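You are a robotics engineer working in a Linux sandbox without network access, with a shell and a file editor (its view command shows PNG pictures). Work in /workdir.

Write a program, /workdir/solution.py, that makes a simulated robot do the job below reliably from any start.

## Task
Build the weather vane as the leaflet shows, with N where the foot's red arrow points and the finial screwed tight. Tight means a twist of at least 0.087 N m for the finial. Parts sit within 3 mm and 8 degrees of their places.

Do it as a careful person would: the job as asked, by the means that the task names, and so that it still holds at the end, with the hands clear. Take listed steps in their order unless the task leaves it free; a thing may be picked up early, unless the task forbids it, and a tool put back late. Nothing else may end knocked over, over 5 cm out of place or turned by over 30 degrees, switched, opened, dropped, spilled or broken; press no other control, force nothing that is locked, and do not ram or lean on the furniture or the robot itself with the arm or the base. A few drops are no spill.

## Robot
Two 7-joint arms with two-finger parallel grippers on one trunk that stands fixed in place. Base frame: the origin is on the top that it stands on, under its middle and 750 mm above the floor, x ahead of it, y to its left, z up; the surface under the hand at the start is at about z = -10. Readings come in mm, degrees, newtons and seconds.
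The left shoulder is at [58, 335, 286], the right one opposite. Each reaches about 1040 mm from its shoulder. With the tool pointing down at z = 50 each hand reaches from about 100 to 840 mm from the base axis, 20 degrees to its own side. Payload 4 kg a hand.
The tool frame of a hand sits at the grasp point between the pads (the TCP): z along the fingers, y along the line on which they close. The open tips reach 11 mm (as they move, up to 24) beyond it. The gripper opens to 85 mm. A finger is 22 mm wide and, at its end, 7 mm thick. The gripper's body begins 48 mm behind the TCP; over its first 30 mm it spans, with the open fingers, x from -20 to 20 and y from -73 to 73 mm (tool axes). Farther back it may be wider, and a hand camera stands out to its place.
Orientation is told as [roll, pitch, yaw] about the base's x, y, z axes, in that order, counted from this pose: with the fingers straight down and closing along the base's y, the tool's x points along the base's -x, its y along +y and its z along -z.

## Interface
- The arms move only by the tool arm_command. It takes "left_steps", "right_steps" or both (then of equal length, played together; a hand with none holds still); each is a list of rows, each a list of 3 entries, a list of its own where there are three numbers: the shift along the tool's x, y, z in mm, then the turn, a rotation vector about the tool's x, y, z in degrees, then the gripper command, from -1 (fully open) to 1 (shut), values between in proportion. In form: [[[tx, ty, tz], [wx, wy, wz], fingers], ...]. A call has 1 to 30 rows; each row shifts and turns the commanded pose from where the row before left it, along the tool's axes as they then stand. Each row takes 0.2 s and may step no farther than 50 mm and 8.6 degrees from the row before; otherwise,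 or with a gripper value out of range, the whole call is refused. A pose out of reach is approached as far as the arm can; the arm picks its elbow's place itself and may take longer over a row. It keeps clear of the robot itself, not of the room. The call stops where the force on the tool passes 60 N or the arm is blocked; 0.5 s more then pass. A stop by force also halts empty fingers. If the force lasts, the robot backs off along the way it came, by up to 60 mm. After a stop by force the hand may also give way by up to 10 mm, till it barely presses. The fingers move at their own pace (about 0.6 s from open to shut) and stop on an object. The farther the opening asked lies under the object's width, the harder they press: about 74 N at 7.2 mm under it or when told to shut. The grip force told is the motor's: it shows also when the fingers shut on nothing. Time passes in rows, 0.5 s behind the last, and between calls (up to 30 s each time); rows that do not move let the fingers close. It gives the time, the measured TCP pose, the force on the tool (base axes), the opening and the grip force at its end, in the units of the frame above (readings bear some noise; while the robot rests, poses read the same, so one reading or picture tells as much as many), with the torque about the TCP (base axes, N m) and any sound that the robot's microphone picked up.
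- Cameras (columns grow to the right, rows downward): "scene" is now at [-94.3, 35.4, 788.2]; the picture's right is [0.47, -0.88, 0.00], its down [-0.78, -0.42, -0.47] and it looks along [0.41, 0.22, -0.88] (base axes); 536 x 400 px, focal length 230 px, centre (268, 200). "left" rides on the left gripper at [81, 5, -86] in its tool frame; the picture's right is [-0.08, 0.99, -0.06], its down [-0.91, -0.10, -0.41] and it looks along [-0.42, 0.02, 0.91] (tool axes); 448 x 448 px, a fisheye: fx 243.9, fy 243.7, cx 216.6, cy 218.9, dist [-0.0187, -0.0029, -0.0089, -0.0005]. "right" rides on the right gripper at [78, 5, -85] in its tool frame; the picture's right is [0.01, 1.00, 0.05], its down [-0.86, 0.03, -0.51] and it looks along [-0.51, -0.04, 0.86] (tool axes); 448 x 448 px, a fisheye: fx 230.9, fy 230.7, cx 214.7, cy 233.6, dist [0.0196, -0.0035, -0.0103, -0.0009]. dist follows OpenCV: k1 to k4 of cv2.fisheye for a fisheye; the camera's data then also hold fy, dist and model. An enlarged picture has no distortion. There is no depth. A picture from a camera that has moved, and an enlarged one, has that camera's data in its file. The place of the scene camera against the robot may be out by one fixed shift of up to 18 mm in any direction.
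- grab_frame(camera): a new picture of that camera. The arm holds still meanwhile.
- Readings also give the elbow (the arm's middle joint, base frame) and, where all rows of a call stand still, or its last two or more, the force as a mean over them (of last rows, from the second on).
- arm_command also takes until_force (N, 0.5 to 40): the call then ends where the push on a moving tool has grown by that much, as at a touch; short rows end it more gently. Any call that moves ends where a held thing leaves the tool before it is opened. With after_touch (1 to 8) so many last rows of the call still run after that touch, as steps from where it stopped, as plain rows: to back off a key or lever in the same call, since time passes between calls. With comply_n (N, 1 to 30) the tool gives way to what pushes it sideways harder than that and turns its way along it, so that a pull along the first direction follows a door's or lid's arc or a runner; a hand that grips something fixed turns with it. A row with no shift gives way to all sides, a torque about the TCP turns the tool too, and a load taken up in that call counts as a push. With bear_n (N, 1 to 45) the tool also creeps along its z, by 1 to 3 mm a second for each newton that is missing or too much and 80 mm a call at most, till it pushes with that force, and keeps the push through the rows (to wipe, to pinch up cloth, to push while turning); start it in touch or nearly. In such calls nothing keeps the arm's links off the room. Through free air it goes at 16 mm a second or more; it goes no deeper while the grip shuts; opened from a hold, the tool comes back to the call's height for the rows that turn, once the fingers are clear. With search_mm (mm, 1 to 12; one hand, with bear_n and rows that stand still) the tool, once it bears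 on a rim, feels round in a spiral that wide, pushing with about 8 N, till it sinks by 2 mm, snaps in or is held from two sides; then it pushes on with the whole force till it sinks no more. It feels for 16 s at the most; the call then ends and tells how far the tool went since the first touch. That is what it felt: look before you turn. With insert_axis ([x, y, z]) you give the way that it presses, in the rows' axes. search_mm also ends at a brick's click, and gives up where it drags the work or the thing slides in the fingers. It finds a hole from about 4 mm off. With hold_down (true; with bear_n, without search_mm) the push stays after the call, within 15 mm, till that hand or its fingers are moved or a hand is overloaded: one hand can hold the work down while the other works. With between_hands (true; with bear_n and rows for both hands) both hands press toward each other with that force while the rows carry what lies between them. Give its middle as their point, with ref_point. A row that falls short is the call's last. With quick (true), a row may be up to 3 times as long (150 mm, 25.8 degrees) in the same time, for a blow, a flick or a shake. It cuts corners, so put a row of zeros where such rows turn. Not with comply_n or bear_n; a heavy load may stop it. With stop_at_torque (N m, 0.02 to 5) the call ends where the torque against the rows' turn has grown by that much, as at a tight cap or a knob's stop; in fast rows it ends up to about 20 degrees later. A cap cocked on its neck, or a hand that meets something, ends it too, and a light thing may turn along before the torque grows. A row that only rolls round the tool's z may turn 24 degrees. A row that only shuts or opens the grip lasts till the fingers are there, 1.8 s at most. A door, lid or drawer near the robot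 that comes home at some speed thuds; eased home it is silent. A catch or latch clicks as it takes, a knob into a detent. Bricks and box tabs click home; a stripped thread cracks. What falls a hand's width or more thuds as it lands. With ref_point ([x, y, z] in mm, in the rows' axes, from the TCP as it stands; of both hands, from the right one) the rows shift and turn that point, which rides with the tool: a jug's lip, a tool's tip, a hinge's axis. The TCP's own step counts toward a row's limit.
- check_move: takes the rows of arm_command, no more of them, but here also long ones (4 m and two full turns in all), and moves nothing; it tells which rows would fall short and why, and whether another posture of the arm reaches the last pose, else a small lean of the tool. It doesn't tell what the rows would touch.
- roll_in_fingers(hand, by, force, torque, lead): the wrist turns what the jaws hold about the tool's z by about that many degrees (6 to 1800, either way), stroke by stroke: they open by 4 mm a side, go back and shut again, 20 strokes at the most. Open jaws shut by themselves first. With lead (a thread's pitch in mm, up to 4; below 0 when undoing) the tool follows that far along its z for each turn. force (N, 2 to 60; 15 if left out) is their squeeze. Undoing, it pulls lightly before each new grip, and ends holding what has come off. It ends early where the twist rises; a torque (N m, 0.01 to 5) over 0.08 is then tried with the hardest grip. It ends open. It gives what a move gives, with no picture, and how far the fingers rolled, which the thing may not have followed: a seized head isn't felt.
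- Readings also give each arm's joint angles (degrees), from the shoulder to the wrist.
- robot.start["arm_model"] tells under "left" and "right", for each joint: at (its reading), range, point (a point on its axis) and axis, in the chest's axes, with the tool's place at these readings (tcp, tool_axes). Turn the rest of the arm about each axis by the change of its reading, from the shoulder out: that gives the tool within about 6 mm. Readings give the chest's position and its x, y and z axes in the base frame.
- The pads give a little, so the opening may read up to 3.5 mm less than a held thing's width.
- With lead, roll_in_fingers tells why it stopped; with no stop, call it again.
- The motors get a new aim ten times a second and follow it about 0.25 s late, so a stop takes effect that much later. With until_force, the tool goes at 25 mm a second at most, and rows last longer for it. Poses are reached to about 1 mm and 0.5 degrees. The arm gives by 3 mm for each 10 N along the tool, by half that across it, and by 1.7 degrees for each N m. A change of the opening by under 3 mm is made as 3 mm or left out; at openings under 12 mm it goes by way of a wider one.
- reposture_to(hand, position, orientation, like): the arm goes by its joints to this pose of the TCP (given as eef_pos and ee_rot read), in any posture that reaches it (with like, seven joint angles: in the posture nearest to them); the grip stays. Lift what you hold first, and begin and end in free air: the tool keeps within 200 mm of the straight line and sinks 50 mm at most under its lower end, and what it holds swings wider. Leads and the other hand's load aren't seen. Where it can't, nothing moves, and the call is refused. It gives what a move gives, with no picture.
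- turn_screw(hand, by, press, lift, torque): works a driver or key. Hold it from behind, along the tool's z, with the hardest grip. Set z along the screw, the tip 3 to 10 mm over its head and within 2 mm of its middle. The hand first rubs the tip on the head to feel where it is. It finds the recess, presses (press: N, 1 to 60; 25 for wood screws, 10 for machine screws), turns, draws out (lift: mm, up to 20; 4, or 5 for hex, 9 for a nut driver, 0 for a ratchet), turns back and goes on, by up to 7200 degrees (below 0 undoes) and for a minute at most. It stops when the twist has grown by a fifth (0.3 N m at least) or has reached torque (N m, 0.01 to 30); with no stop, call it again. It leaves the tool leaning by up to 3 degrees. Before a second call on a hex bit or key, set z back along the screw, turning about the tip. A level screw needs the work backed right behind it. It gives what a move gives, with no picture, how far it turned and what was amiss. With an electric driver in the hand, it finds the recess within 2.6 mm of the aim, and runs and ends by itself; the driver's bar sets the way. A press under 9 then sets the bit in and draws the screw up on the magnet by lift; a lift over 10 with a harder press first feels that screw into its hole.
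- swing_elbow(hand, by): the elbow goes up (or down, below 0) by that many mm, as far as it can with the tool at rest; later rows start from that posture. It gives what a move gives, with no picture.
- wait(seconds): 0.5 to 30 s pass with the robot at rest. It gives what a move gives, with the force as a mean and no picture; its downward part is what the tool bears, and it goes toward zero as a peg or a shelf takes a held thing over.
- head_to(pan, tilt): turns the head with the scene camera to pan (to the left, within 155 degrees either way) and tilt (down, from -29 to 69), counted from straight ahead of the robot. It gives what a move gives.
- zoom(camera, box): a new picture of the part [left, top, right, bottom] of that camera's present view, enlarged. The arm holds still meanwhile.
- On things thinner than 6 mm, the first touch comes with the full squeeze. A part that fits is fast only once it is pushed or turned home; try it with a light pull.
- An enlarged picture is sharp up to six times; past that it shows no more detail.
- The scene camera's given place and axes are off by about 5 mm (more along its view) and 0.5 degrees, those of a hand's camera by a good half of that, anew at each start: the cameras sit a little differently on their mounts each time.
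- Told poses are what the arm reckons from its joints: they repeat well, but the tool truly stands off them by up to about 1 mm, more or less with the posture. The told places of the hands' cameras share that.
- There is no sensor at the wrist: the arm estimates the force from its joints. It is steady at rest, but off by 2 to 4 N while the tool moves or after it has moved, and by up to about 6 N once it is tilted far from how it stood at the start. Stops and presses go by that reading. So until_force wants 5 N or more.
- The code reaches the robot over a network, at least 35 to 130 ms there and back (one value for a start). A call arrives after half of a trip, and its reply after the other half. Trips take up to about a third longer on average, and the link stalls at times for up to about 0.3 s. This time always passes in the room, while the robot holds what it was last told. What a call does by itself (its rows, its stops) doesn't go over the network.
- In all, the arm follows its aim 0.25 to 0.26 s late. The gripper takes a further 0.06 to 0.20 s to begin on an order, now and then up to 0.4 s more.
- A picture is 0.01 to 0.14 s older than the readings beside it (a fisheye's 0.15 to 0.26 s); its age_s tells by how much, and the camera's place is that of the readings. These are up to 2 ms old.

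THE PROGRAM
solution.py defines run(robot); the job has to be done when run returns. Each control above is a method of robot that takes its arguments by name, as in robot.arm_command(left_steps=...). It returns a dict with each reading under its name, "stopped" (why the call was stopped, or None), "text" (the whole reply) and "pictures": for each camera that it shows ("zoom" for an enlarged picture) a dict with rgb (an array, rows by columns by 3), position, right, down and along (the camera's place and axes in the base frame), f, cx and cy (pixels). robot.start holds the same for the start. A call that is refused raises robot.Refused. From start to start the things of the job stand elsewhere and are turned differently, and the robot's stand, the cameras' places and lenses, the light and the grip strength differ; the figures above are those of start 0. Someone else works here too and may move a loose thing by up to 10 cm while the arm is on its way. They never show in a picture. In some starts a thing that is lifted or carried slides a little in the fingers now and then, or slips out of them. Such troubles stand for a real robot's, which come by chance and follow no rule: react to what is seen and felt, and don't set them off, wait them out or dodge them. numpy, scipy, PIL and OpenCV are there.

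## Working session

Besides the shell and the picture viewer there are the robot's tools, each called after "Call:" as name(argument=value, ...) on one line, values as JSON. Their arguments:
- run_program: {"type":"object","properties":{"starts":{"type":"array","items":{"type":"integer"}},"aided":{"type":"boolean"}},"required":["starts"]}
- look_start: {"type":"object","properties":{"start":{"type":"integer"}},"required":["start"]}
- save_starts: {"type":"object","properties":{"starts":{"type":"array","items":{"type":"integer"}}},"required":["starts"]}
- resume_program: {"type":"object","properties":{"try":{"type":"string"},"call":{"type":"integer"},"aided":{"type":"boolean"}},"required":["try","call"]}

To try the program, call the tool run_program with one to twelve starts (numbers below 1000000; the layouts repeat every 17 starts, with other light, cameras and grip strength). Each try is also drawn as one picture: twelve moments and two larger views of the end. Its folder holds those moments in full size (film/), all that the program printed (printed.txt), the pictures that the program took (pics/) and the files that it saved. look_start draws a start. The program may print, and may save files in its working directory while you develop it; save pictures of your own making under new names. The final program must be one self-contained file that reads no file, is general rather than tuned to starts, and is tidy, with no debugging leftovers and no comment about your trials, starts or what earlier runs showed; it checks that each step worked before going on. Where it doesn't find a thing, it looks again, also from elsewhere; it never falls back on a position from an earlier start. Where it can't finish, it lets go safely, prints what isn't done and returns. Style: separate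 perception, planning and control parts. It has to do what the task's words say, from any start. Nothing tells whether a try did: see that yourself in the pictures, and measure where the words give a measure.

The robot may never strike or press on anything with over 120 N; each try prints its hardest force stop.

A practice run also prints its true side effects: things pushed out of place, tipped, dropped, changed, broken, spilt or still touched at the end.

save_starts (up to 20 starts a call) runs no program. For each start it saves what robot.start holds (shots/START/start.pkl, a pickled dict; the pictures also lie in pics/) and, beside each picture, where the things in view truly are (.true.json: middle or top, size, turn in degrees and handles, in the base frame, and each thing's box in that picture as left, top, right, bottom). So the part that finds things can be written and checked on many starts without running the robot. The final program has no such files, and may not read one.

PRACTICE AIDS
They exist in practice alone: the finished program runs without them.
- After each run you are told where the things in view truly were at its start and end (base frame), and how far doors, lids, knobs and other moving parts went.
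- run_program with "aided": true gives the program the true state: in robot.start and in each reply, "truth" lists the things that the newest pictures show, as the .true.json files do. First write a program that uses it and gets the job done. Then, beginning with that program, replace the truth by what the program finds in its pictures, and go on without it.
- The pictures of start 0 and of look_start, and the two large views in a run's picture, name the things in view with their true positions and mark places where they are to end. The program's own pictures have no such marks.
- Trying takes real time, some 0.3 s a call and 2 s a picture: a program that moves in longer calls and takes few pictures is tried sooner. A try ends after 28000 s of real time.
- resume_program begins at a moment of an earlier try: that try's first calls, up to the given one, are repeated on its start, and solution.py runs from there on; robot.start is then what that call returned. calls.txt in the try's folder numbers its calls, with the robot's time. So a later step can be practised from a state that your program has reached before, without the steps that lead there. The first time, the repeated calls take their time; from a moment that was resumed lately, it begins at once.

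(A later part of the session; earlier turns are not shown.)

```bash
cd /workdir && cat src/e1_control.py src/f1_lookout.py src/f2_fitter.py
```

```text
# =============================================================================
# Control
# =============================================================================

FULL_OPENING = 85.0


class Setback(Exception):
    """A step has not worked."""


class Link:
    """The robot's controls, with the newest readings kept."""

    def __init__(self, robot):
        self.robot, self.readings = robot, dict(robot.start)

    def call(self, control, **arguments):
        try:
            reply = getattr(self.robot, control)(**arguments)
        except self.robot.Refused as refusal:
            raise Setback(f"{control} was refused: {refusal}") from refusal
        self.readings.update(reply)
        return reply


class Camera:
    """The scene camera, or that of a hand."""

    def __init__(self, link, name, hand=None):
        self.link, self.name, self.hand = link, name, hand
        self.correction = np.eye(4)
        self.last = None
        self.wide()
        self.mount = inverse(hand.pose) @ self.last.told if hand else None

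    def develop(self, data):
        covers = [(hand_shape(round(min(self.hand.gap, FULL_OPENING))), self.hand.pose)] if self.hand else []
        return Picture(data, self.correction, covers)

    def wide(self):
        self.last = self.develop(self.link.call("grab_frame", camera=self.name)["pictures"][self.name])
        return self.last

    def close_up(self, points, margin):
        """An enlarged picture of the points and so many mm round them."""
        pose = (self.hand.pose @ self.mount if self.hand else self.last.told) @ self.correction
        local = placed(inverse(pose), np.reshape(points, (-1, 3)))
        pixels = self.last.project(local, self.last.pose)
        border = self.last.focal * margin / length(local)[:, None]
        size = self.last.size
        low, high = np.clip([(pixels - border).min(0), (pixels + border).max(0)], 0, size)
        half = size / 2 * np.clip(((high - low) / size).max(), 1 / 6, 0.75)
        middle = np.clip((low + high) / 2, half, size - half)
        frame = np.concatenate([middle - half, middle + half]).round(1).tolist()
        return self.develop(self.link.call("zoom", camera=self.name, box=frame)["pictures"]["zoom"])


class Hand:
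    """One arm with its gripper and camera.

    `load` names the part that it holds, `hold` is that part's pose in the tool and `width` its width there.
    """

    def __init__(self, link, side):
        self.link, self.side, self.other = link, side, None
        chest = shift(link.readings["chest position"])
        chest[:3, :3] = np.transpose(link.readings["chest axes"])
        self.arm = Arm(link.readings["arm_model"][side], chest)
        self.aim, self.opening = self.pose, FULL_OPENING
        self.load, self.hold, self.width = None, None, None
        self.shunned = []   # tool poses at which something has gone wrong
        self.camera = Camera(link, side, self)

    def reading(self, name):
        return np.array(self.link.readings[f"{self.side}_{name}"], float)

    @property
    def pose(self):
        pose = shift(self.reading("eef_pos"))
        pose[:3, :3] = Rotation.from_euler("xyz", self.reading("ee_rot"), degrees=True).as_matrix()
        return pose @ TOOL_DOWN

    @property
    def posture(self):
        return self.reading("joint angles")

    @property
    def gap(self):
        return float(self.reading("finger_gap"))

    @property
    def pinches(self):
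        """Whether something keeps the jaws from shutting as far as they are asked to."""
        return self.reading("finger_force") > 5 and self.gap > max(self.opening + 0.5, 2)

    def spheres(self, scene):
        """Spheres in the tool frame that cover the hand and its load."""
        own = hand_spheres(round(self.width if self.load else min(self.gap, FULL_OPENING)))
        return own if self.load is None else np.concatenate([own, part_spheres(scene.shapes[self.load], self.hold)])

    def travel(self, way):
        """Goes by the joints through these postures."""
        for posture, tool in zip(way, self.arm.chain(way)[2]):
            angles = Rotation.from_matrix((tool @ TOOL_DOWN)[:3, :3]).as_euler("xyz", degrees=True)
            reply = self.link.call("reposture_to", hand=self.side, position=tool[:3, 3].tolist(),
                                   orientation=angles.tolist(), like=posture.tolist())
            self.aim = self.pose
            if reply["stopped"] or length(self.pose[:3, 3] - tool[:3, 3]) > 10:
                raise Setback(f"the {self.side} arm stopped on its way: {reply['stopped']}")
            self.aim = tool

    def play(self, steps, **options):
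        """Plays these steps (shift and turn in the tool's axes) with the jaws at their opening."""
        fingers = float(np.clip(1 - 2 * self.opening / FULL_OPENING, -1, 1))
        rows = [[step[:3].tolist(), step[3:].tolist(), fingers] for step in steps]
        reply = self.link.call("arm_command", **{f"{self.side}_steps": rows}, **options)
        if reply["stopped"] or options.keys() & {"bear_n", "comply_n"}:
            self.aim = self.pose
        return reply["stopped"]

    def glide(self, target, stride=20, **options):
        """Goes straight to the target. Returns why it has stopped short, or None."""
        poses = between(self.aim, target, stride, 6)
        for first in range(0, len(poses), 30):
            way = np.array([self.aim] + poses[first:first + 30])
            self.aim = way[-1]
            stop = self.play(step_between(np.eye(4), inverse(way[:-1]) @ way[1:]), **options)
            if stop:
                return stop
        return None

    def grip(self, opening):
        self.opening = opening
        self.play(np.zeros((1, 6)))

    def press(self, force, **options):
        """Pushes straight down with this force."""
        self.play(np.zeros((8, 6)), bear_n=force, insert_axis=(-self.pose[2, :3]).tolist(), **options)

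    def screw(self, degrees, pitch, torque):
        """Turns what is between the jaws till it is tight, and lets go. Returns the reply."""
        reply = self.link.call("roll_in_fingers", hand=self.side, by=degrees, force=25, torque=torque, lead=pitch)
        self.aim, self.opening = self.pose, self.gap
        return reply

    def settle(self):
        """Lets the arm come to rest, so that a picture and the readings agree."""
        self.link.call("wait", seconds=0.5)


# =============================================================================
# The job
# =============================================================================

# Views that tell the kit's size apart from the cameras' places: bearing, slant, range and angle aside.
FOOT_VIEWS = ((0, 15, 400, 0), (60, 55, 230, 0), (60, 40, 350, 28), (0, 65, 230, 0), (0, 35, 300, -28),
              (-60, 55, 230, 0), (-60, 40, 350, -28), (-90, 20, 330, 28), (90, 10, 520, 0))


class Lookout:
    """Moves the cameras about and keeps the scene up to date."""

    def __init__(self, link, hands, scene):
        self.link, self.hands, self.scene = link, hands, scene
        self.head = Camera(link, "scene")

    def lead(self, hand, posture):
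        way = plan_way(self.scene, hand, posture)
        if way is None:
            raise Setback(f"the {hand.side} arm has no clear way")
        hand.travel(way)

    def park(self, hand):
        if np.abs(hand.posture - REST).max() > 15:
            self.lead(hand, REST)

    def go(self, hand, posture):
        """Takes a hand to a posture, with the other arm out of the way."""
        self.park(hand.other)
        self.lead(hand, posture)

    def view(self, hands, target, bearings, slants, ranges, *but, aside=0):
        """Brings one of the hands' cameras to bear on the target. Returns that hand, or None."""
        options = [(cost + np.abs(hand.other.posture - REST).max() / 200, hand, posture) for hand in hands
                   for cost, posture in plan_views(self.scene, hand, target, bearings, slants, ranges, *but, aside=aside)]
        for _, hand, posture in sorted(options, key=lambda option: option[0])[:3]:
            with suppress(Setback):
                self.go(hand, posture)
                hand.settle()
                return hand
        return None

    def get_bearings(self):
        """Finds the leaflet and the foot, and measures the table, the kit's size and the cameras on the foot."""
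        scene = self.scene
        for hand in sorted(self.hands, key=lambda h: h.pose[1, 3] * h.arm.shoulder[1]):
            self.lead(hand, np.append(hand.posture[0], REST[1:]))
        for pan, tilt in ((0, 52), (25, 50), (-25, 50), (10, 40), (-10, 62), (50, 50), (-50, 50)):
            self.link.call("head_to", pan=pan, tilt=tilt)
            overview = self.head.wide()
            scene.leaflet = locate_leaflet(overview, scene.table, overview.eye, doubt=45)
            sightings = (find_foot(self.head.close_up([spot, spot + 100 * Z], 130), scene, spot)
                         for spot in red_spots(overview, scene))
            sighting = next(filter(None, sightings), None)
            if sighting and scene.leaflet is not None:
                break
        else:
            raise Setback("the foot and the leaflet are not both in sight")
        seeming_pose, seeming_scale = sighting
        scene.poses["foot"] = seeming_pose
        self.measure_foot()
        eye = scene.poses["foot"][:3, 3] + (overview.eye - seeming_pose[:3, 3]) * scene.scale / seeming_scale
        scene.leaflet = locate_leaflet(overview, scene.table, eye, doubt=10) or scene.leaflet

    def measure_foot(self):
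        scene, views = self.scene, []
        for hand in self.hands:
            home = np.degrees(np.arctan2(*(hand.arm.shoulder - scene.poses["foot"][:3, 3])[1::-1]))
            for side, slant, span, aside in FOOT_VIEWS:
                target = scene.poses["foot"][:3, 3] + 90 * Z
                if not self.view([hand], target, home + side + np.arange(-30, 31, 15), slant + np.array([0, -10, 10]),
                                 (span, span + 50, span + 110), "foot", aside=aside):
                    continue
                close = hand.camera.close_up(placed(scene.poses["foot"], scene.shapes["foot"].corners), 15 if views else 45)
                sighting = find_foot(close, scene, scene.poses["foot"][:3, 3])
                if sighting:
                    scene.poses["foot"] = sighting[0]
                    views.append((hand.side, close))
        if not views:
            raise Setback("the hands' cameras don't see the foot")
        foot, scale, corrections, supports = calibrate(views, scene.poses["foot"], 3.0)
        for hand in self.hands:
            if sum(good > LIKELY for (side, _), good in zip(views, supports) if side == hand.side) < 3:
                raise Setback(f"the {hand.side} camera can't be measured on the foot")
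            hand.camera.correction = corrections[hand.side]
        scene.poses["foot"], scene.table = foot, foot[2, 3]
        scene.resize(scale)

    def search(self, names, near=None, looks=30):
        """Looks over the table, most where it has looked least, until these parts are in the scene."""
        scene = self.scene
        grid = table_grid(scene.poses["foot"][:3, 3], 810, 30)
        promise = scene.on_table(grid) * (1.0 if near is None else np.exp(-length(grid - near) / 200))
        for solid in scene.fixtures() + [solid for hand in self.hands for solid in hand.arm.column]:
            promise[distance(grid + 20 * Z, solid) < 10] = 0
        for look in range(looks):
            if all(name in scene.poses for name in names):
                return
            target = grid.reshape(-1, 3)[(promise * cv2.GaussianBlur(promise, (0, 0), 5, borderType=cv2.BORDER_CONSTANT)).argmax()]
            hand = self.view(self.hands, target + 20 * Z, np.arange(0, 360, 30) + 11 * look,
                             np.roll([15, 30, 45], look // 10), (430, 350, 280))
            promise[length(grid - target) < 70] *= 0.3
            if hand:
                picture = hand.camera.wide()
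                points = grid.reshape(-1, 3)
                seen = picture.shows(points) & (unit(picture.eye - points)[:, 2] > 0.6)
                seen[seen] = ~obstructed(picture.eye, points[seen], self.screens(hand), 15)
                promise[seen.reshape(promise.shape)] *= 0.1
                self.take_stock(hand, picture)

    def screens(self, hand):
        """All known things that may stand before the table, seen from this hand."""
        return self.scene.solids() + hand.other.arm.solids(hand.other.posture) + hand.arm.solids(hand.posture)[:-1]

    def take_stock(self, hand, picture):
        """Enters the parts that a wide picture shows and the scene lacks."""
        scene, tried, unread = self.scene, [], []
        for _ in range(16):
            solids = self.screens(hand) + [solid for f in unread for solid in scene.solids_of("W", f.pose)]
            spots = [(spot, radius) for spot, radius in unexplained_spots(picture, scene, solids)
                     if unit(picture.eye - spot)[2] > 0.55 and all(length(spot - old) > 15 for old in tried)]
            if not spots:
                break
            spot, radius = spots[0]
            tried.append(spot)
            close = hand.camera.close_up(spot, radius + 30)
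            finding = identify(close, scene, spot, [name for name in STEPS if scene.shapes[name].radius < 2 * radius + 25])
            if finding and finding.name in LETTERS and finding.support > 0.5:
                if facing(close, finding.pose) < 0.45 or finding.support < SURE:
                    unread.append(finding)
                    continue
            self.enter(finding)
        for finding in unread:
            self.enter(self.read_letter(finding))

    def read_letter(self, finding):
        """Looks at a letter's face."""
        scene = self.scene
        middle, upright = scene.middle(finding.name, finding.pose), abs(finding.pose[2, 1]) < 0.5
        bearings = np.degrees(np.arctan2(*finding.pose[1::-1, 1])) + np.add.outer((0, 180), (0, -20, 20, -35, 35)).ravel()
        hand = self.view(self.hands, middle, bearings, (45, 38, 55) if upright else (15, 30), (260, 210, 330, 400))
        if hand is None:
            return None
        close = hand.camera.close_up(middle, 60)
        finding = identify(close, scene, flattened(middle, close.eye, scene.table), LETTERS + ROUND, 10)
        return finding if finding and (finding.name not in LETTERS or facing(close, finding.pose) > 0.35) else None

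    def enter(self, finding):
        if finding and finding.support > LIKELY and finding.name not in self.scene.mounted:
            known = self.scene.poses.get(finding.name)
            if known is None or finding.support > SURE and length(known[:3, 3] - finding.pose[:3, 3]) < 130:
                self.scene.poses[finding.name] = finding.pose


SQUEEZE = 11.0   # the jaws are asked to shut this far under a part's width


class Fitter:
    """Takes the parts and puts them in their places."""

    def __init__(self, lookout):
        self.lookout, self.hands, self.scene = lookout, lookout.hands, lookout.scene

    def do_step(self, name):
        """Makes one move after the other, planning anew each time, till the part is mounted."""
        for _ in range(12):
            with suppress(Setback):
                if not any(hand.load for hand in self.hands):
                    self.lookout.search([name])
                move = plan_step(self.scene, self.hands, name)
                if move is None:
                    break
                if move.put.hand.load is None:
                    self.take(move.name, move.take)
                elif move.mounts:
                    self.mount(move.name, move.put)
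                else:
                    self.set_down(move.name, move.put)
            if name in self.scene.mounted:
                return
        raise Setback(f"the {name} could not be mounted")

    def confirm(self, hand, name, pose):
        """Where the part is that was thought to rest at this pose."""
        scene = self.scene
        picture = hand.camera.close_up(placed(pose, scene.shapes[name].corners), 15)
        finding = refit(picture, scene, name, pose, resting_spread(name, pose), (6, 4, 3, 2, 1.2, 0.8))
        if finding.support < LIKELY:
            scene.remove(name)
            self.lookout.search([name], near=pose[:3, 3])
            raise Setback(f"the {name} is not where it was")
        scene.poses[name] = finding.pose
        if length(step_between(pose, finding.pose)) > 8:
            raise Setback(f"the {name} has moved")
        return finding.pose

    def take(self, name, stance):
        hand, grasp, pose = stance.hand, stance.grasp, stance.pose
        hand.grip(grasp.width + PLAY)
        self.lookout.go(hand, stance.posture)
        hand.glide(shift(stance.way) @ pose @ grasp.tool)
        try:
            for share in (0.35, 0):
                pose = self.confirm(hand, name, pose)
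                stop = hand.glide(shift(share * stance.way) @ pose @ grasp.tool, 5, until_force=10)
                if stop:
                    hand.shunned.append(pose @ grasp.tool)
                    raise Setback(f"the way to the {name} is blocked: {stop}")
            hand.grip(grasp.width - SQUEEZE)
            if not hand.pinches or hand.gap > grasp.width + 2.5:
                hand.grip(grasp.width + PLAY)
                raise Setback(f"the jaws have missed the {name}")
            hand.load, hand.hold, hand.width = name, inverse(grasp.tool), grasp.width
            self.scene.remove(name)
        finally:
            if length((hand.pose - pose @ grasp.tool)[:3, 3]) < HOVER - 5:
                hand.glide(shift(stance.way) @ pose @ grasp.tool, 12)
        self.check_hold(hand)

    def check_hold(self, hand, also=np.zeros((0, 3))):
        scene, name = self.scene, hand.load
        pose = hand.pose @ hand.hold
        picture = hand.camera.close_up(np.concatenate([placed(pose, scene.shapes[name].corners), also]), 10)
        finding = refit(picture, scene, name, pose, (1, 0.3, 1, 0.5, 2, 0.5), axes=hand.pose)
        if not hand.pinches or finding.support < 0.45:
            hand.load = None
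            raise Setback(f"the {name} has slipped out")
        hand.hold = inverse(hand.pose) @ finding.pose
        return picture

    def release(self, hand, way):
        self.scene.poses[hand.load] = hand.pose @ hand.hold
        hand.grip(hand.width + PLAY - 4)
        hand.load = None
        hand.glide(shift(way) @ hand.aim, 15)

    def set_down(self, name, stance):
        hand = stance.hand
        self.lookout.go(hand, stance.posture)
        hand.settle()
        self.check_hold(hand)
        target = stance.pose @ inverse(hand.hold)
        hand.glide(shift(0.2 * stance.way) @ target)
        hand.glide(raised(target, -0.7), 3, until_force=7)
        self.release(hand, stance.way)
        self.scene.poses[name] = stance.pose

    def mount(self, name, stance):
        scene, hand, carrier = self.scene, stance.hand, STEPS[name][0]
        rise = mounting_rise(scene, name)
        self.lookout.go(hand, stance.posture)
        hand.glide(shift(stance.way) @ stance.pose @ inverse(hand.hold))
        picture = self.check_hold(hand, stance.pose[:3, 3] + np.outer((rise, rise - 40), Z))
        seen = refit(picture, scene, carrier, scene.poses[carrier], (0.5, 0.5, 0, 0, 0, 0),
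                     covers=[(scene.shapes[name], hand.pose @ hand.hold)])
        target = stance.pose @ inverse(hand.hold)
        if seen.support > LIKELY:
            target = seen.pose @ inverse(scene.poses[carrier]) @ target
        hand.glide(raised(target, rise + 8), 8)
        for _ in range(4):
            hand.glide(raised(hand.aim, target[2, 3] - hand.aim[2, 3] - 3), 4, until_force=10)
            left = hand.pose[2, 3] - target[2, 3]
            _say("left", left, "rise", rise, "xy", (hand.pose - target)[:2, 3])  #DBG
            if left < 1.5 or name == "finial":
                break
            hand.press(15, search_mm=4)
        else:
            hand.glide(raised(hand.aim, rise + HEADROOM - left), 10)
            raise Setback(f"the {name} doesn't go home")
        if name == "finial":
            hand.screw(1800, 1.5, 0.14)
            hand.screw(1800, 1.5, 0.14)
        self.release(hand, stance.way)
        scene.poses[name] = scene.goal(name)
        scene.mounted.append(name)
        picture = hand.camera.close_up(placed(scene.goal(name), scene.shapes[name].corners), 15)
        finding = refit(picture, scene, name, scene.goal(name), (0.5, 0.5, 1, 0, 0, 3 * (name not in ROUND)))
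        if finding.support > LIKELY:
            scene.poses[name] = finding.pose


def run(robot):
    link, scene = Link(robot), Scene()
    hands = [Hand(link, "left"), Hand(link, "right")]
    hands[0].other, hands[1].other = hands[::-1]
    lookout = Lookout(link, hands, scene)
    fitter = Fitter(lookout)
    try:
        lookout.get_bearings()
        lookout.search(STEPS, looks=10)
        for name in STEPS:
            fitter.do_step(name)
    except Setback as setback:
        print(f"Not done: {setback}")
    for hand in hands:
        with suppress(Setback):
            lookout.park(hand)
```

```bash
cd /workdir && cat dev/ed.py dev/build.py dev/common.py dev/trace.py dev/extra.py dev/lg dev/plan_all.py dev/t_x.py; ls runs | tail -20
```

```text
def sub(f,a,b,n=1):
    f='/workdir/src/'+f if '/' not in f else f
    import glob; f=glob.glob(f+'*')[0]
    s=open(f).read(); assert s.count(a)>=1 and (n==0 or s.count(a)==n),(f,s.count(a),a); open(f,'w').write(s.replace(a,b))
def cut(f,a,b,new=''):
    import glob; f=glob.glob('/workdir/src/'+f+'*')[0]
    s=open(f).read(); i=s.index(a); j=s.index(b,i+1) if b else len(s); open(f,'w').write(s[:i]+new+s[j:])
def add(f,new):
    import glob; f=glob.glob('/workdir/src/'+f+'*')[0]; open(f,'a').write(new)
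"""build.py [final | test-file]: joins src into solution.py"""
import sys,glob,os
s=''.join(open(f).read() for f in sorted(glob.glob('/workdir/src/*.py'))).rstrip()+'\n'
if sys.argv[1:]!=['final']:
    for f in sys.argv[1:]: s+='\n'+open(f).read()
    x=open('/workdir/dev/extra.py').read() if os.path.exists('/workdir/dev/extra.py') else ''
    s+=open('/workdir/dev/trace.py').read().replace('exec(_EXTRA)',x)
else: s='\n'.join(l for l in s.split('\n') if '#DBG' not in l)
compile(s,'solution.py','exec'); open('/workdir/solution.py','w').write(s); print(len(s.split('\n')),'lines')
import sys,glob,pickle,time
sys.path.insert(0,'/workdir/dev')
for _f in sorted(glob.glob('/workdir/src/*.py')): exec(compile(open(_f).read(),_f,'exec'),globals())
from viz import *
np.set_printoptions(precision=2, suppress=True, linewidth=170)
import os,json
from PIL import Image
class Run:
    def __init__(s,d):
        s.d=d if '/' in str(d) else sorted(glob.glob(f'/workdir/runs/{int(d):03d}_*'))[0]
        s.rec,s.start=pickle.load(open(s.d+'/rec.pkl','rb')); s.n=int(s.d.split('start')[1].split('_')[0])
        s.files=sorted((f for f in glob.glob(s.d+'/pics/*.png') if not os.path.basename(f).startswith('000_')),key=lambda f:int(os.path.basename(f).split('_')[0]))
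    def rgb(s,p): return np.array(Image.open(s.files[int(str(p).lstrip('p'))]).convert('RGB'))
    def thaw(s,x):
        if isinstance(x,dict) and len(x)==1:
            (k,v),=x.items()
            if k=='PIC':
                d,c,cv=s.thaw(v); p=Picture(dict(d,rgb=s.rgb(d['file'])),c,cv); p.file=d['file']; return p
            if k=='SHAPE': return Shape(*v)
            if k=='SCENE':
                sc=Scene(); sc.__dict__.update(v); sc.poses=dict(sc.poses); sc.leaflet=s.thaw(sc.leaflet)
                if sc.scale not in _SH: sc.resize(sc.scale); _SH[sc.scale]=sc.shapes
                sc.shapes=_SH[sc.scale]; return sc
            if k=='NT': return globals()[v[0]](*s.thaw(v[1]))
            if k=='HAND':
                hs=fake_hands(s.start); h=hs[v['side']=='right']; h.posture=v['posture']; h.other.posture=v['other']; h.gap=v['gap']; h.load=v['load']; h.hold=v['hold']; h.width=v.get('width'); h.shunned=v.get('shunned',[]); h.camera.mount=v['mount']; h.pose=v['pose']; return h
        if isinstance(x,(list,tuple)): return type(x)(s.thaw(v) for v in x)
        return x
    def get(s,i):
        n,(a,k),r,_=s.rec[i]; return s.thaw(a),{m:s.thaw(v) for m,v in k.items()},s.thaw(r)
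    def all(s,name): return [i for i,r in enumerate(s.rec) if r[0]==name]
_SH={}
def fake_hands(st):
    from types import SimpleNamespace as NS
    hs=[]
    for side in('left','right'):
        h=NS(side=side,arm=Arm(st['arm_model'][side],shift(st['chest position'])),posture=REST.copy(),gap=85,load=None,hold=None,shunned=[],camera=NS(mount=shift((80,5,-85))))
        h.spheres=Hand.spheres.__get__(h); hs.append(h)
    hs[0].other,hs[1].other=hs[::-1]; return hs
LAY=pickle.load(open('/workdir/dev/layouts.pkl','rb'))

FEET=pickle.load(open('/workdir/dev/feet.pkl','rb')); ROOMS=pickle.load(open('/workdir/dev/rooms.pkl','rb'))
def short(n): return n[0].upper() if 'letter' in n else n
def true_scene(l):
    sc=Scene(); L=LAY[l]; sc.resize(1.04); sc.table=-5.; sc.poses['foot']=FEET[l]
    for n,t in L.items():
        if n!='leaflet': n=short(n); sc.poses[n]=sc.resting(n,turn(Z,t['yaw']+180*(n=='finial'))@resting_turns(n)[0],np.array(t['centre']))
    p=ROOMS[l][0] if ROOMS[l][0] is not None else shift((621,167,-5))@turn(Z,-105)@shift((0,-95,0))
    sc.leaflet=Leaflet(p,1.06,10); return sc,fake_hands(pickle.load(open(f'/workdir/shots/{l}/start.pkl','rb')))
def tell(s):
    if s.pose is None: return 'held'
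    T=s.pose@s.grasp.tool; return f"{s.hand.side[0]}{s.cost:.1f} t{(180-lean(T))*np.sign(T[2,0]+1e-3):.0f}"+('/' if abs(unit(s.way)[2])<.99 else '')+('' if s.grasp.cost<.45 else '*')

# ---- development harness (not part of the final program)
import pickle as _pk, time as _tm, copy as _cp, traceback as _tb
np.set_printoptions(precision=1, suppress=True, linewidth=200)
_REC=[]; _N=[0]; _NP=[-1]; _LINK=[None]; _LOG=[]; _T0=_tm.time(); _TRUTH={}
def _say(*a): _LOG.append(f"[{_N[0]} t{_LINK[0].readings['time']:.0f} r{_tm.time()-_T0:.0f}] "+' '.join(f'{x:.2f}' if isinstance(x,(float,np.floating)) else ' '.join(str(x).replace('array','').split()) for x in a))
_call=Link.call
def _c(self,control,**k):
    _LINK[0]=self; _N[0]+=1
    try: r=_call(self,control,**k)
    except Setback as e: _say('REFUSED',e); raise
    for n,p in (r.get('pictures') or {}).items(): _NP[0]+=1; p['file']=f'p{_NP[0]}'
    for t in r.get('truth') or []: _TRUTH[t['name']]=t
    if control in('arm_command','roll_in_fingers'):
        h=k.get('hand') or ('left' if 'left_steps' in k else 'right')
        _say('   ',control[:4],h[0],len(k.get(h+'_steps',[])),{a:b for a,b in k.items() if 'steps' not in a and a not in('hand','insert_axis','ref_point')},r[h+'_eef_pos'],'F',r[h+'_force'],'gap',r[h+'_finger_gap'],r[h+'_finger_force'],r['stopped'] or '',' | '.join(l for l in r['text'].split('\n') if not l.startswith(('time','left','right','chest','head','stopped','the left tool went','the right tool went'))))
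    elif r.get('stopped'): _say('   STOP',control,r['stopped'])
    return r
Link.call=_c
_pi=Picture.__init__
def _p(self,data,correction=np.eye(4),covers=()):
    _pi(self,data,correction,covers); self.meta=({k:v for k,v in data.items() if k!='rgb'},correction,covers); self.file=data.get('file')
Picture.__init__=_p
_si=Setback.__init__
def _s(self,*a): _si(self,*a); _say('SETBACK',*a)
Setback.__init__=_s
def _freeze(x):
    if isinstance(x,Picture): return {'PIC':_freeze(x.meta)}
    if isinstance(x,Shape): return {'SHAPE':(x.pieces,x.marks,x.shade)}
    if isinstance(x,Scene): return {'SCENE':{k:_cp.deepcopy(_freeze(v)) for k,v in x.__dict__.items() if k!='shapes'}}
    if isinstance(x,Hand): return {'HAND':dict(side=x.side,posture=x.posture,other=x.other.posture,gap=x.gap,load=x.load,hold=x.hold,width=x.width,shunned=list(x.shunned),mount=x.camera.mount,pose=x.pose)}
    if hasattr(x,'_fields'): return {'NT':(type(x).__name__,[_freeze(v) for v in x])}
    if isinstance(x,(list,tuple)): return type(x)(_freeze(v) for v in x)
    return x
def _watch(name,show=None,keep=True,cls=None):
    f=getattr(cls,name,None) if cls else globals().get(name)
    if f is None: return
    def g(*a,**k):
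        fa=(_freeze(a),{n:_freeze(v) for n,v in k.items()}) if keep and not _DEPTH[0] else None; t=_tm.time()
        _DEPTH[0]+=keep
        try: r=f(*a,**k)
        finally: _DEPTH[0]-=keep
        if not _DEPTH[0]:
            if fa: _REC.append((name,fa,_freeze(r),_N[0]))
            if show: _say(f'{name}#{len(_REC)-1} {_tm.time()-t:.1f}s',*show(r,*a,**k))
        return r
    if cls: setattr(cls,name,g)
    else: globals()[name]=g
_DEPTH=[0]
_f=lambda r:(None,) if r is None else (r.name,r.pose[:3,3],'yaw',heading(r.pose),'lean',lean(r.pose),'sup',r.support,'shown',r.match.share_shown)
_watch('identify',lambda r,p,s,spot,*a,**k:(p.file,spot,*_f(r)))
_watch('unexplained_spots')
_watch('locate_leaflet',lambda r,*a,**k:(None,) if r is None else (placed(r.pose,np.array([[0,91*r.size,0]]))[0],heading(r.pose),398*r.size))
_watch('find_foot',lambda r,p,*a:(p.file,None) if r is None else (p.file,r[0][:3,3],heading(r[0]),r[1]))
_watch('calibrate',lambda r,*a:(r[0][:3,3],heading(r[0]),'%.4f'%r[1],{k:step_between(np.eye(4),v).round(2).tolist() for k,v in r[2].items()},np.round(r[3],2).tolist(),'offs',length(OFFS[0])))
exec(_EXTRA)
_run=run
def run(robot):
    try: _run(robot)
    except Exception: _say('CRASH',_tb.format_exc()); print('CRASH',_tb.format_exc()[-400:])
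    finally:
        open('log.txt','w').write('\n'.join(_LOG)+'\n'); _pk.dump((_REC,{k:v for k,v in robot.start.items() if k!='pictures'}),open('rec.pkl','wb'))
        print('setbacks',sum('SETBACK' in l for l in _LOG),_LOG[-1][:24])
def _tell(s):
    if s.pose is None: return 'held'
    T=s.pose@s.grasp.tool; return f"{s.hand.side[0]}{s.cost:.1f} t{(180-lean(T))*np.sign(T[2,0]+1e-3):.0f} w{s.grasp.width:.1f} at {s.pose[:3,3].round()}"+('/' if abs(unit(s.way)[2])<.99 else '')
_watch('plan_step',lambda r,*a:(None,) if r is None else ('=====',r.name,_tell(r.take),'>',_tell(r.put),r.mounts))
def _rf(r,p,s,n,pose,*a,axes=np.eye(4),**k):
    d=step_between(pose,r.pose).reshape(2,3)@axes[:3,:3]; return p.file,n,'d',d.ravel(),'sup',r.support,'shown',r.match.share_shown
_watch('refit',_rf)
#!/bin/bash
# lg RUN_START [from-regex] : compact log
f=$(ls -d /workdir/runs/*$1 | tail -1)/log.txt
sed -n "/${2:-=====}/,\$p" $f | sed -E 's/ t[0-9]+ r[0-9]+\]/]/; s/ [0-9.]+s / /; s/the force on the tool changed by as much as was asked/TOUCH/; s/\{.until_force.: ([0-9]+)\}/u\1/; s/\{\} //; s/arm_ //; s/; the commanded pose (now lies|is now)[^|]*(got|one)//; s/stopped (in row [0-9]+ )?.(left|right) hand.: //; s/, / /g; s/shown/sh/' | cut -c1-${W:-210}
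exec(open('/workdir/dev/common.py').read())
for l in map(int,sys.argv[1:]):
    sc,hs=true_scene(l); o=[]; t0=time.time()
    for n in STEPS:
        s=n.split()[0][:5]+':'
        for i in range(4):
            if n not in sc.poses: s+='?'; break
            m=plan_move(sc,hs,n)
            if m is None: s+='NONE'; break
            s+=f'[{tell(m.take)}>{tell(m.put)[1:]}]'; sc.poses[n]=m.put.pose
            if m.mounts: break
        if m is None or i>(n=='finial') or m.cost>6.5 or len(sys.argv)<4: o.append(s)
        sc.poses[n]=sc.goal(n); sc.mounted.append(n)
    print(l,f'{time.time()-t0:.0f}s',*o,flush=True)
def run(robot):
    link=Link(robot); h=Hand(link,'left'); h.opening=16; T=h.pose; c=np.array([326.5,-153.2,62])
    for n,st in [('0',np.zeros(6))]+[(f'{s}{"xyzabc"[i]}',np.eye(6)[i]*s*(1 if i<3 else 2)) for i in(0,1,3,4,5) for s in(1,-1)]:
        U=shift(c)@nudged(np.eye(4),st)@shift(-c)@T
        h.glide(raised(h.aim,12),6); h.glide(raised(U,12)); h.glide(raised(U,-10),3,until_force=10); _say('RES',n,h.pose[2,3],h.reading('force'),h.reading('moment'))
005_start2
007_start5
008_start5
009_start8
010_start8
011_start8
012_start1
012_start4
012_start8
012_start9
013_start1
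013_start10
013_start8
013_start9
014_start4
015_start4
016_start4
017_start4
018_start4
019_start4
```

```bash
cd /workdir && W=260 dev/lg 017_start4 | grep -v identify | head -120
```

```text
[122] plan_step#100 ===== rain cone l1.7 t54 w54.9 at [ 140. -183. -5.] > l1.8 t54 w54.9 at [ 327. -153. 4.] True
[123]  l 1 [249.9 328.6 827.3] F [0.3 -0.6 0.1] gap 71.20 0.00  
[127]  l 1 [148.6 -177.9 98.4] F [0.7 -0.1 3.1] gap 71.20 0.10  
[128] refit#101 p65 rain cone d [-0.1 -1. 0. 0. 0. 0. ] sup 0.95 sh 1.00
[129]  l 11 u10 [148.7 -179.1 46.3] F [0.1 -0.5 3.2] gap 71.20 0.00  
[130] refit#102 p66 rain cone d [ 0.6 -0.7 0. 0. 0. 0. ] sup 0.97 sh 1.00
[131]  l 6 u10 [149.0 -180.1 18.2] F [0.9 0.0 2.9] gap 71.20 0.00  
[132]  l 1 [149.4 -179.8 19.0] F [1.2 0.6 4.3] gap 47.50 25.40  
[133]  l 7 [149.3 -179.8 98.7] F [-1.0 -1.6 -0.3] gap 48.00 23.50  
[134] refit#103 p67 rain cone d [-0.3 0. 0.8 0. -0. 0. ] sup 0.47 sh 0.83
[134] plan_step#104 ===== rain cone held > l0.8 t54 w54.9 at [ 327. -153. 4.] True
[135] STOP reposture_to the held thing left the tool
[135] SETBACK the left arm stopped on its way: the held thing left the tool
[135] plan_step#105 ===== rain cone held > l0.8 t54 w54.9 at [ 327. -153. 4.] True
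[138]  l 1 [332.1 -145.6 248.9] F [-1.8 -2.4 3.2] gap 44.00 0.00  
[139] refit#106 p68 rain cone d [ 0.8 0. 0.6 -0. 0.2 -0. ] sup 0.40 sh 0.79
[139] SETBACK the rain cone has slipped out
[154] plan_step#127 ===== rain cone l1.8 t54 w54.9 at [ 199. -202. -5.] > l1.7 t54 w54.9 at [ 327. -153. 4.] True
[155]  l 1 [319.7 515.5 173.3] F [1.1 -1.9 0.7] gap 71.20 0.00  
[159]  l 1 [201.4 -193.5 98.2] F [-1.3 -0.2 1.3] gap 71.20 0.00  
[160] refit#128 p80 rain cone d [-0.8 -0. 0. 0. 0. 0. ] sup 0.96 sh 1.00
[161]  l 11 u10 [201.0 -193.9 45.8] F [0.2 0.8 5.3] gap 71.20 0.00  
[162] refit#129 p81 rain cone d [ 0.2 -0.1 0. 0. 0. 0. ] sup 0.95 sh 1.00
[163]  l 6 u10 [200.4 -193.5 18.1] F [0.3 0.1 3.5] gap 71.20 0.10  
[164]  l 1 [200.7 -193.1 18.6] F [-0.6 1.5 2.8] gap 47.50 22.10  
[165]  l 7 [200.6 -192.7 97.7] F [-0.7 -1.1 1.3] gap 47.50 21.30  
[166] refit#130 p82 rain cone d [0.2 0. 1.1 0. 0.4 0. ] sup 0.48 sh 0.83
[166] plan_step#131 ===== rain cone held > l0.9 t54 w54.9 at [ 327. -153. 4.] True
[169]  l 1 [328.1 -143.2 249.0] F [-0.7 -0.4 2.8] gap 47.50 21.80  
[170] refit#132 p83 rain cone d [-0.4 0.1 0.3 0. -0.1 0. ] sup 0.62 sh 0.83
[170] refit#133 p83 foot d [-0.1 -0.4 -0. 0. 0. 0. ] sup 0.97 sh 0.35
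[171]  l 3 [328.1 -143.2 232.0] F [1.0 0.0 4.0] gap 47.50 21.80  
[172]  l 30 u10 [327.3 -144.8 111.3] F [0.9 -0.1 2.6] gap 54.00 46.10  
[173]  l 22 u10 [328.0 -145.1 94.1] F [0.8 0.1 1.7] gap 54.00 46.00 TOUCH
[173] left 66.52 rise 196.61 xy [-0.2 -1.4]
[174]  l 8 {'bear_n': 15 'search_mm': 4} [327.6 -143.6 26.2] F [0.8 0.4 3.4] gap 54.00 45.80 it sank and bears again or is held from two sides the left tool went since the first touch: [-0.3 1.5 -0.1] | stopped in row 8 (left hand): it sank and bears again or 
[175]  l 1 u10 [327.6 -143.6 26.2] F [0.2 0.3 5.9] gap 54.00 45.60  
[175] left -1.38 rise 196.61 xy [-0.6 0.1]
[176]  l 1 [327.5 -143.4 23.9] F [0.8 0.3 1.8] gap 66.80 0.00  
[177]  l 15 [327.0 -142.0 246.8] F [-0.5 -0.1 0.7] gap 66.80 0.00  
[178] refit#134 p84 rain cone d [-1.1 0.5 0.1 0. 0. 0. ] sup 0.62 sh 0.86
[178] plan_step#135 ===== short sleeve l1.0 t54 w27.4 at [222. -35. -5.] > l0.9 t54 w27.4 at [ 327. -153. 25.] True
[179]  l 1 [327.0 -142.2 246.3] F [-0.5 -0.1 0.8] gap 44.00 0.10  
[182]  l 1 [231.1 -29.0 102.2] F [1.0 -0.2 3.2] gap 44.00 0.10  
[183] refit#136 p85 short sleeve d [ 0.7 -1.1 0. 0. 0. 0. ] sup 0.89 sh 1.00
[184]  l 11 u10 [231.7 -29.6 50.2] F [-0.6 -0.9 3.4] gap 44.00 0.00  
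[185] refit#137 p86 short sleeve d [-0.1 0.1 0. 0. 0. 0. ] sup 0.92 sh 1.00
[186]  l 6 u10 [231.8 -29.4 22.3] F [-0.4 -0.2 5.2] gap 44.00 0.20  
[187]  l 1 [231.8 -29.4 22.3] F [-0.2 0.2 5.0] gap 26.80 44.80  
[188]  l 7 [231.9 -29.5 101.9] F [0.0 -1.2 -0.6] gap 26.80 44.90  
[189] refit#138 p87 short sleeve d [-0.1 0.1 -0.6 0. 0.4 0. ] sup 0.95 sh 0.87
[189] plan_step#139 ===== short sleeve held > l0.8 t54 w27.4 at [ 327. -153. 25.] True
[191] STOP reposture_to the held thing left the tool
[191] SETBACK the left arm stopped on its way: the held thing left the tool
[191] plan_step#140 ===== short sleeve held > l0.7 t54 w27.4 at [ 327. -153. 25.] True
[193]  l 1 [333.7 -144.9 252.3] F [-1.0 1.0 2.6] gap 16.00 0.10  
[194] refit#141 p88 short sleeve d [ 0.6 0. 0.4 0. -0.3 0. ] sup 0.45 sh 0.49
[194] SETBACK the short sleeve has slipped out
[209] plan_step#167 ===== short sleeve l1.1 t54 w27.4 at [182. 61. -5.] > l1.1 t54 w27.4 at [ 327. -153. 25.] True
[210]  l 1 [355.7 312.4 316.5] F [0.1 0.0 0.6] gap 44.00 0.10  
[212]  l 1 [193.1 64.5 102.7] F [2.5 -1.6 2.6] gap 44.00 0.10  
[213] refit#168 p102 short sleeve d [-0.6 0.1 0. 0. 0. 0. ] sup 0.90 sh 1.00
[214]  l 11 u10 [192.8 64.3 50.6] F [-0.4 -1.1 0.9] gap 44.00 0.00  
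[215] refit#169 p103 short sleeve d [0.1 0. 0. 0. 0. 0. ] sup 0.91 sh 1.00
[216]  l 6 u10 [192.4 64.4 22.2] F [-0.9 0.6 3.2] gap 44.00 0.00  
[217]  l 1 [192.6 64.2 22.4] F [-2.2 -0.5 2.5] gap 27.20 45.70  
[218]  l 7 [192.6 64.7 102.2] F [-0.4 -1.8 -0.3] gap 27.20 45.80  
[219] refit#170 p104 short sleeve d [ 0.4 0.3 -0.1 -0. 0.5 -0. ] sup 0.96 sh 0.87
[219] plan_step#171 ===== short sleeve held > l0.8 t54 w27.4 at [ 327. -153. 25.] True
[222]  l 1 [333.6 -144.4 252.3] F [-0.8 -0.4 1.2] gap 27.20 45.50  
[223] refit#172 p105 short sleeve d [ 0.5 -0.2 -0.1 -0. 0.2 -0. ] sup 0.95 sh 0.87
[223] refit#173 p105 foot d [-0.2 0. -0. 0. 0. 0. ] sup 0.86 sh 0.09
[224]  l 3 [333.7 -144.6 234.7] F [0.5 0.3 2.0] gap 27.20 45.40  
[225]  l 30 u10 [333.9 -144.8 113.9] F [0.9 0.6 2.6] gap 27.20 45.50  
[226]  l 17 u10 [334.0 -144.7 52.2] F [0.2 0.4 4.1] gap 27.20 46.10 TOUCH
[226] left 1.09 rise 175.51 xy [ 0.3 -0.5]
[227]  l 1 [334.0 -144.7 52.2] F [-0.8 0.2 3.4] gap 39.20 0.10  
[228]  l 14 [333.7 -145.8 253.4] F [0.1 -1.2 0.5] gap 39.20 0.10  
[229] refit#174 p106 short sleeve d [-0.3 -0.1 0.1 0. 0. 0. ] sup 0.65 sh 0.82
[229] plan_step#175 ===== compass cross l2.0 t54 w27.4 at [518. 262. -5.] > l1.6 t54 w27.4 at [ 327. -153. 48.] True
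[230]  l 1 [334.2 -145.9 252.5] F [0.4 -1.1 0.6] gap 43.20 0.00  
[233]  l 1 [509.2 254.1 111.3] F [0.1 -2.7 0.6] gap 43.20 0.00  
[234] refit#176 p107 compass cross d [ 1.9 -2. 0. 0. 0. -0.1] sup 0.93 sh 0.53
[235]  l 11 u10 [511.4 252.4 59.0] F [1.3 -1.4 1.2] gap 43.20 0.00  
[236] refit#177 p108 compass cross d [ 0.1 -0. 0. 0. 0. 0.1] sup 0.85 sh 0.57
[237]  l 6 u10 [511.3 252.7 31.3] F [-1.2 -1.7 1.0] gap 43.20 0.10  
[238]  l 1 [511.2 252.7 31.4] F [-0.9 -1.9 2.2] gap 27.50 45.70  
[239]  l 7 [510.4 252.2 82.3] F [-0.5 -0.6 -1.4] gap 16.00 0.00 the held thing left the tool
[240] refit#178 p109 compass cross d [-0.1 -0. 0. -0. 0.1 0. ] sup 0.42 sh 0.65
[240] SETBACK the compass cross has slipped out
[252] plan_step#198 ===== compass cross l1.2 t54 w27.4 at [519. 259. -5.] > l1.1 t54 w27.4 at [ 327. -153. 48.] True
[253]  l 1 [238.3 108.0 316.6] F [1.9 -1.6 -0.8] gap 44.00 0.00  
[255]  l 1 [510.7 251.3 111.5] F [0.7 -2.0 0.2] gap 44.00 0.00  
[256] refit#199 p120 compass cross d [ 0.3 0.3 0. 0. 0. -0.1] sup 0.91 sh 0.53
[257]  l 11 u10 [510.8 251.6 59.2] F [0.4 -2.0 1.9] gap 44.00 0.10  
[258] refit#200 p121 compass cross d [-0.2 -0.8 0. 0. 0. 0. ] sup 0.86 sh 0.58
[259]  l 6 u10 [510.8 250.4 31.6] F [-0.6 -0.4 0.4] gap 44.00 0.00  
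[260]  l 1 [510.8 250.5 31.6] F [-0.4 -0.6 0.6] gap 27.50 45.10  
[261]  l 7 [510.1 251.2 110.8] F [0.8 -1.2 -5.0] gap 27.50 45.50  
[262] refit#201 p122 compass cross d [-0.1 0.2 0.2 -0.2 -0.1 0.1] sup 0.89 sh 0.64
[262] plan_step#202 ===== compass cross held > l0.8 t54 w27.4 at [ 327. -153. 48.] True
[265]  l 1 [314.8 -154.0 261.9] F [0.5 0.1 -1.8] gap 27.50 45.60  
[266] refit#203 p123 compass cross d [ 0.1 0.2 0.4 -0.1 0.2 -0. ] sup 0.88 sh 0.67
[266] refit#204 p123 foot d [ 0. 0. -0. 0. 0. 0.] sup 0.62 sh 0.10
[267]  l 3 [314.4 -154.2 244.9] F [0.7 -1.6 -0.8] gap 27.50 46.20  
[268]  l 30 u10 [314.5 -153.8 126.5] F [0.1 0.1 -0.7] gap 27.50 46.10  
[269]  l 11 u10 [314.0 -154.2 90.1] F [-0.7 0.5 1.0] gap 27.50 45.80 TOUCH
[269] left 5.72 rise 152.29 xy [-0.2 0.1]
[270]  l 8 {'bear_n': 15 'search_mm': 4} [312.6 -154.2 89.8] F [6.2 -6.3 4.7] gap 27.50 45.90  the left tool went since the first touch: [-1.5 0.0 -0.4]
[271]  l 3 u10 [312.6 -154.2 89.8] F [1.1 -0.4 1.9] gap 27.50 46.20 TOUCH
[271] left 5.42 rise 152.29 xy [-1.6 0.1]
[272]  l 8 {'bear_n': 15 'search_mm': 4} [313.8 -154.7 89.8] F [-0.7 0.3 0.5] gap 27.50 45.50 it sank and bears again or is held from two sides the left tool went since the first touch: [1.1 -0.4 0.0] | stopped in row 8 (left hand): it sank and bears again or 
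[273]  l 3 u10 [313.9 -155.0 89.8] F [-1.1 0.1 -0.3] gap 27.50 46.30 TOUCH
[273] left 5.42 rise 152.29 xy [-0.3 -0.7]
[274]  l 8 {'bear_n': 15 'search_mm': 4} [312.4 -154.6 89.4] F [0.8 -1.1 1.6] gap 27.50 46.10 it sank and bears again or is held from two sides the left tool went since the first touch: [-1.3 0.6 -0.2] | stopped in row 8 (left hand): it sank and bears again or
[275]  l 3 u10 [312.5 -154.9 89.4] F [0.4 -1.5 1.9] gap 27.50 45.80 TOUCH
[275] left 5.02 rise 152.29 xy [-1.7 -0.6]
[276]  l 8 {'bear_n': 15 'search_mm': 4} [312.2 -154.3 89.3] F [2.0 -1.6 0.9] gap 27.50 45.90 it sank and bears again or is held from two sides the left tool went since the first touch: [-0.2 0.7 0.0] | stopped in row 8 (left hand): it sank and bears again or 
[277]  l 18 [311.2 -155.0 260.2] F [-0.5 1.4 -3.8] gap 27.50 45.40  
[277] SETBACK the compass cross doesn't go home
```

```bash
cd /workdir && ls runs/017_start4 runs/017_start4/film; ls start0/pics; cat dev/viz.py
```

```text
runs/017_start4:
calls.txt
film
film.png
log.txt
pics
printed.txt
rec.pkl
solution.py

runs/017_start4/film:
00_0s.png
01_30s.png
02_74s.png
03_122s.png
04_170s.png
05_244s.png
06_309s.png
07_447s.png
08_646s.png
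09_820s.png
10_970s.png
11_1124s.png
000_left.json
000_left.png
000_right.json
000_right.png
000_scene.json
000_scene.png
import cv2, numpy as np
from rect import mont
def overlay(pic,matches,sc=1,gamma=.7,text=None,crop=None):
    im=(255*(pic.rgb/255)**gamma).astype(np.uint8); o=np.zeros(2)
    if crop:
        P=np.concatenate([m.pixels for m in matches]); c=(P.min(0)+P.max(0))/2; w=np.ptp(P,axis=0).max()*.55+4; o=c-w; sc=crop/(2*w)
        im=cv2.warpAffine(im,np.array([[sc,0,-o[0]*sc],[0,sc,-o[1]*sc]]),(crop,crop),flags=cv2.INTER_CUBIC)
    else: im=cv2.warpAffine(im,np.array([[sc,0,0],[0,sc,0.]]),(int(im.shape[1]*sc),int(im.shape[0]*sc)),flags=cv2.INTER_CUBIC)
    for m in matches:
        for p,d,s in zip(m.pixels,m.offsets,m.strength):
            ok=abs(d)<max(1.2,.4/m.grain) and s>.2
            cv2.circle(im,tuple(np.round((p-o)*sc*16).astype(int)),9,(0,255,0) if ok else (255,0,255),-1,cv2.LINE_AA,4)
    if text: cv2.putText(im,text,(2,12),0,.4,(0,0,255),1)
    return im
```

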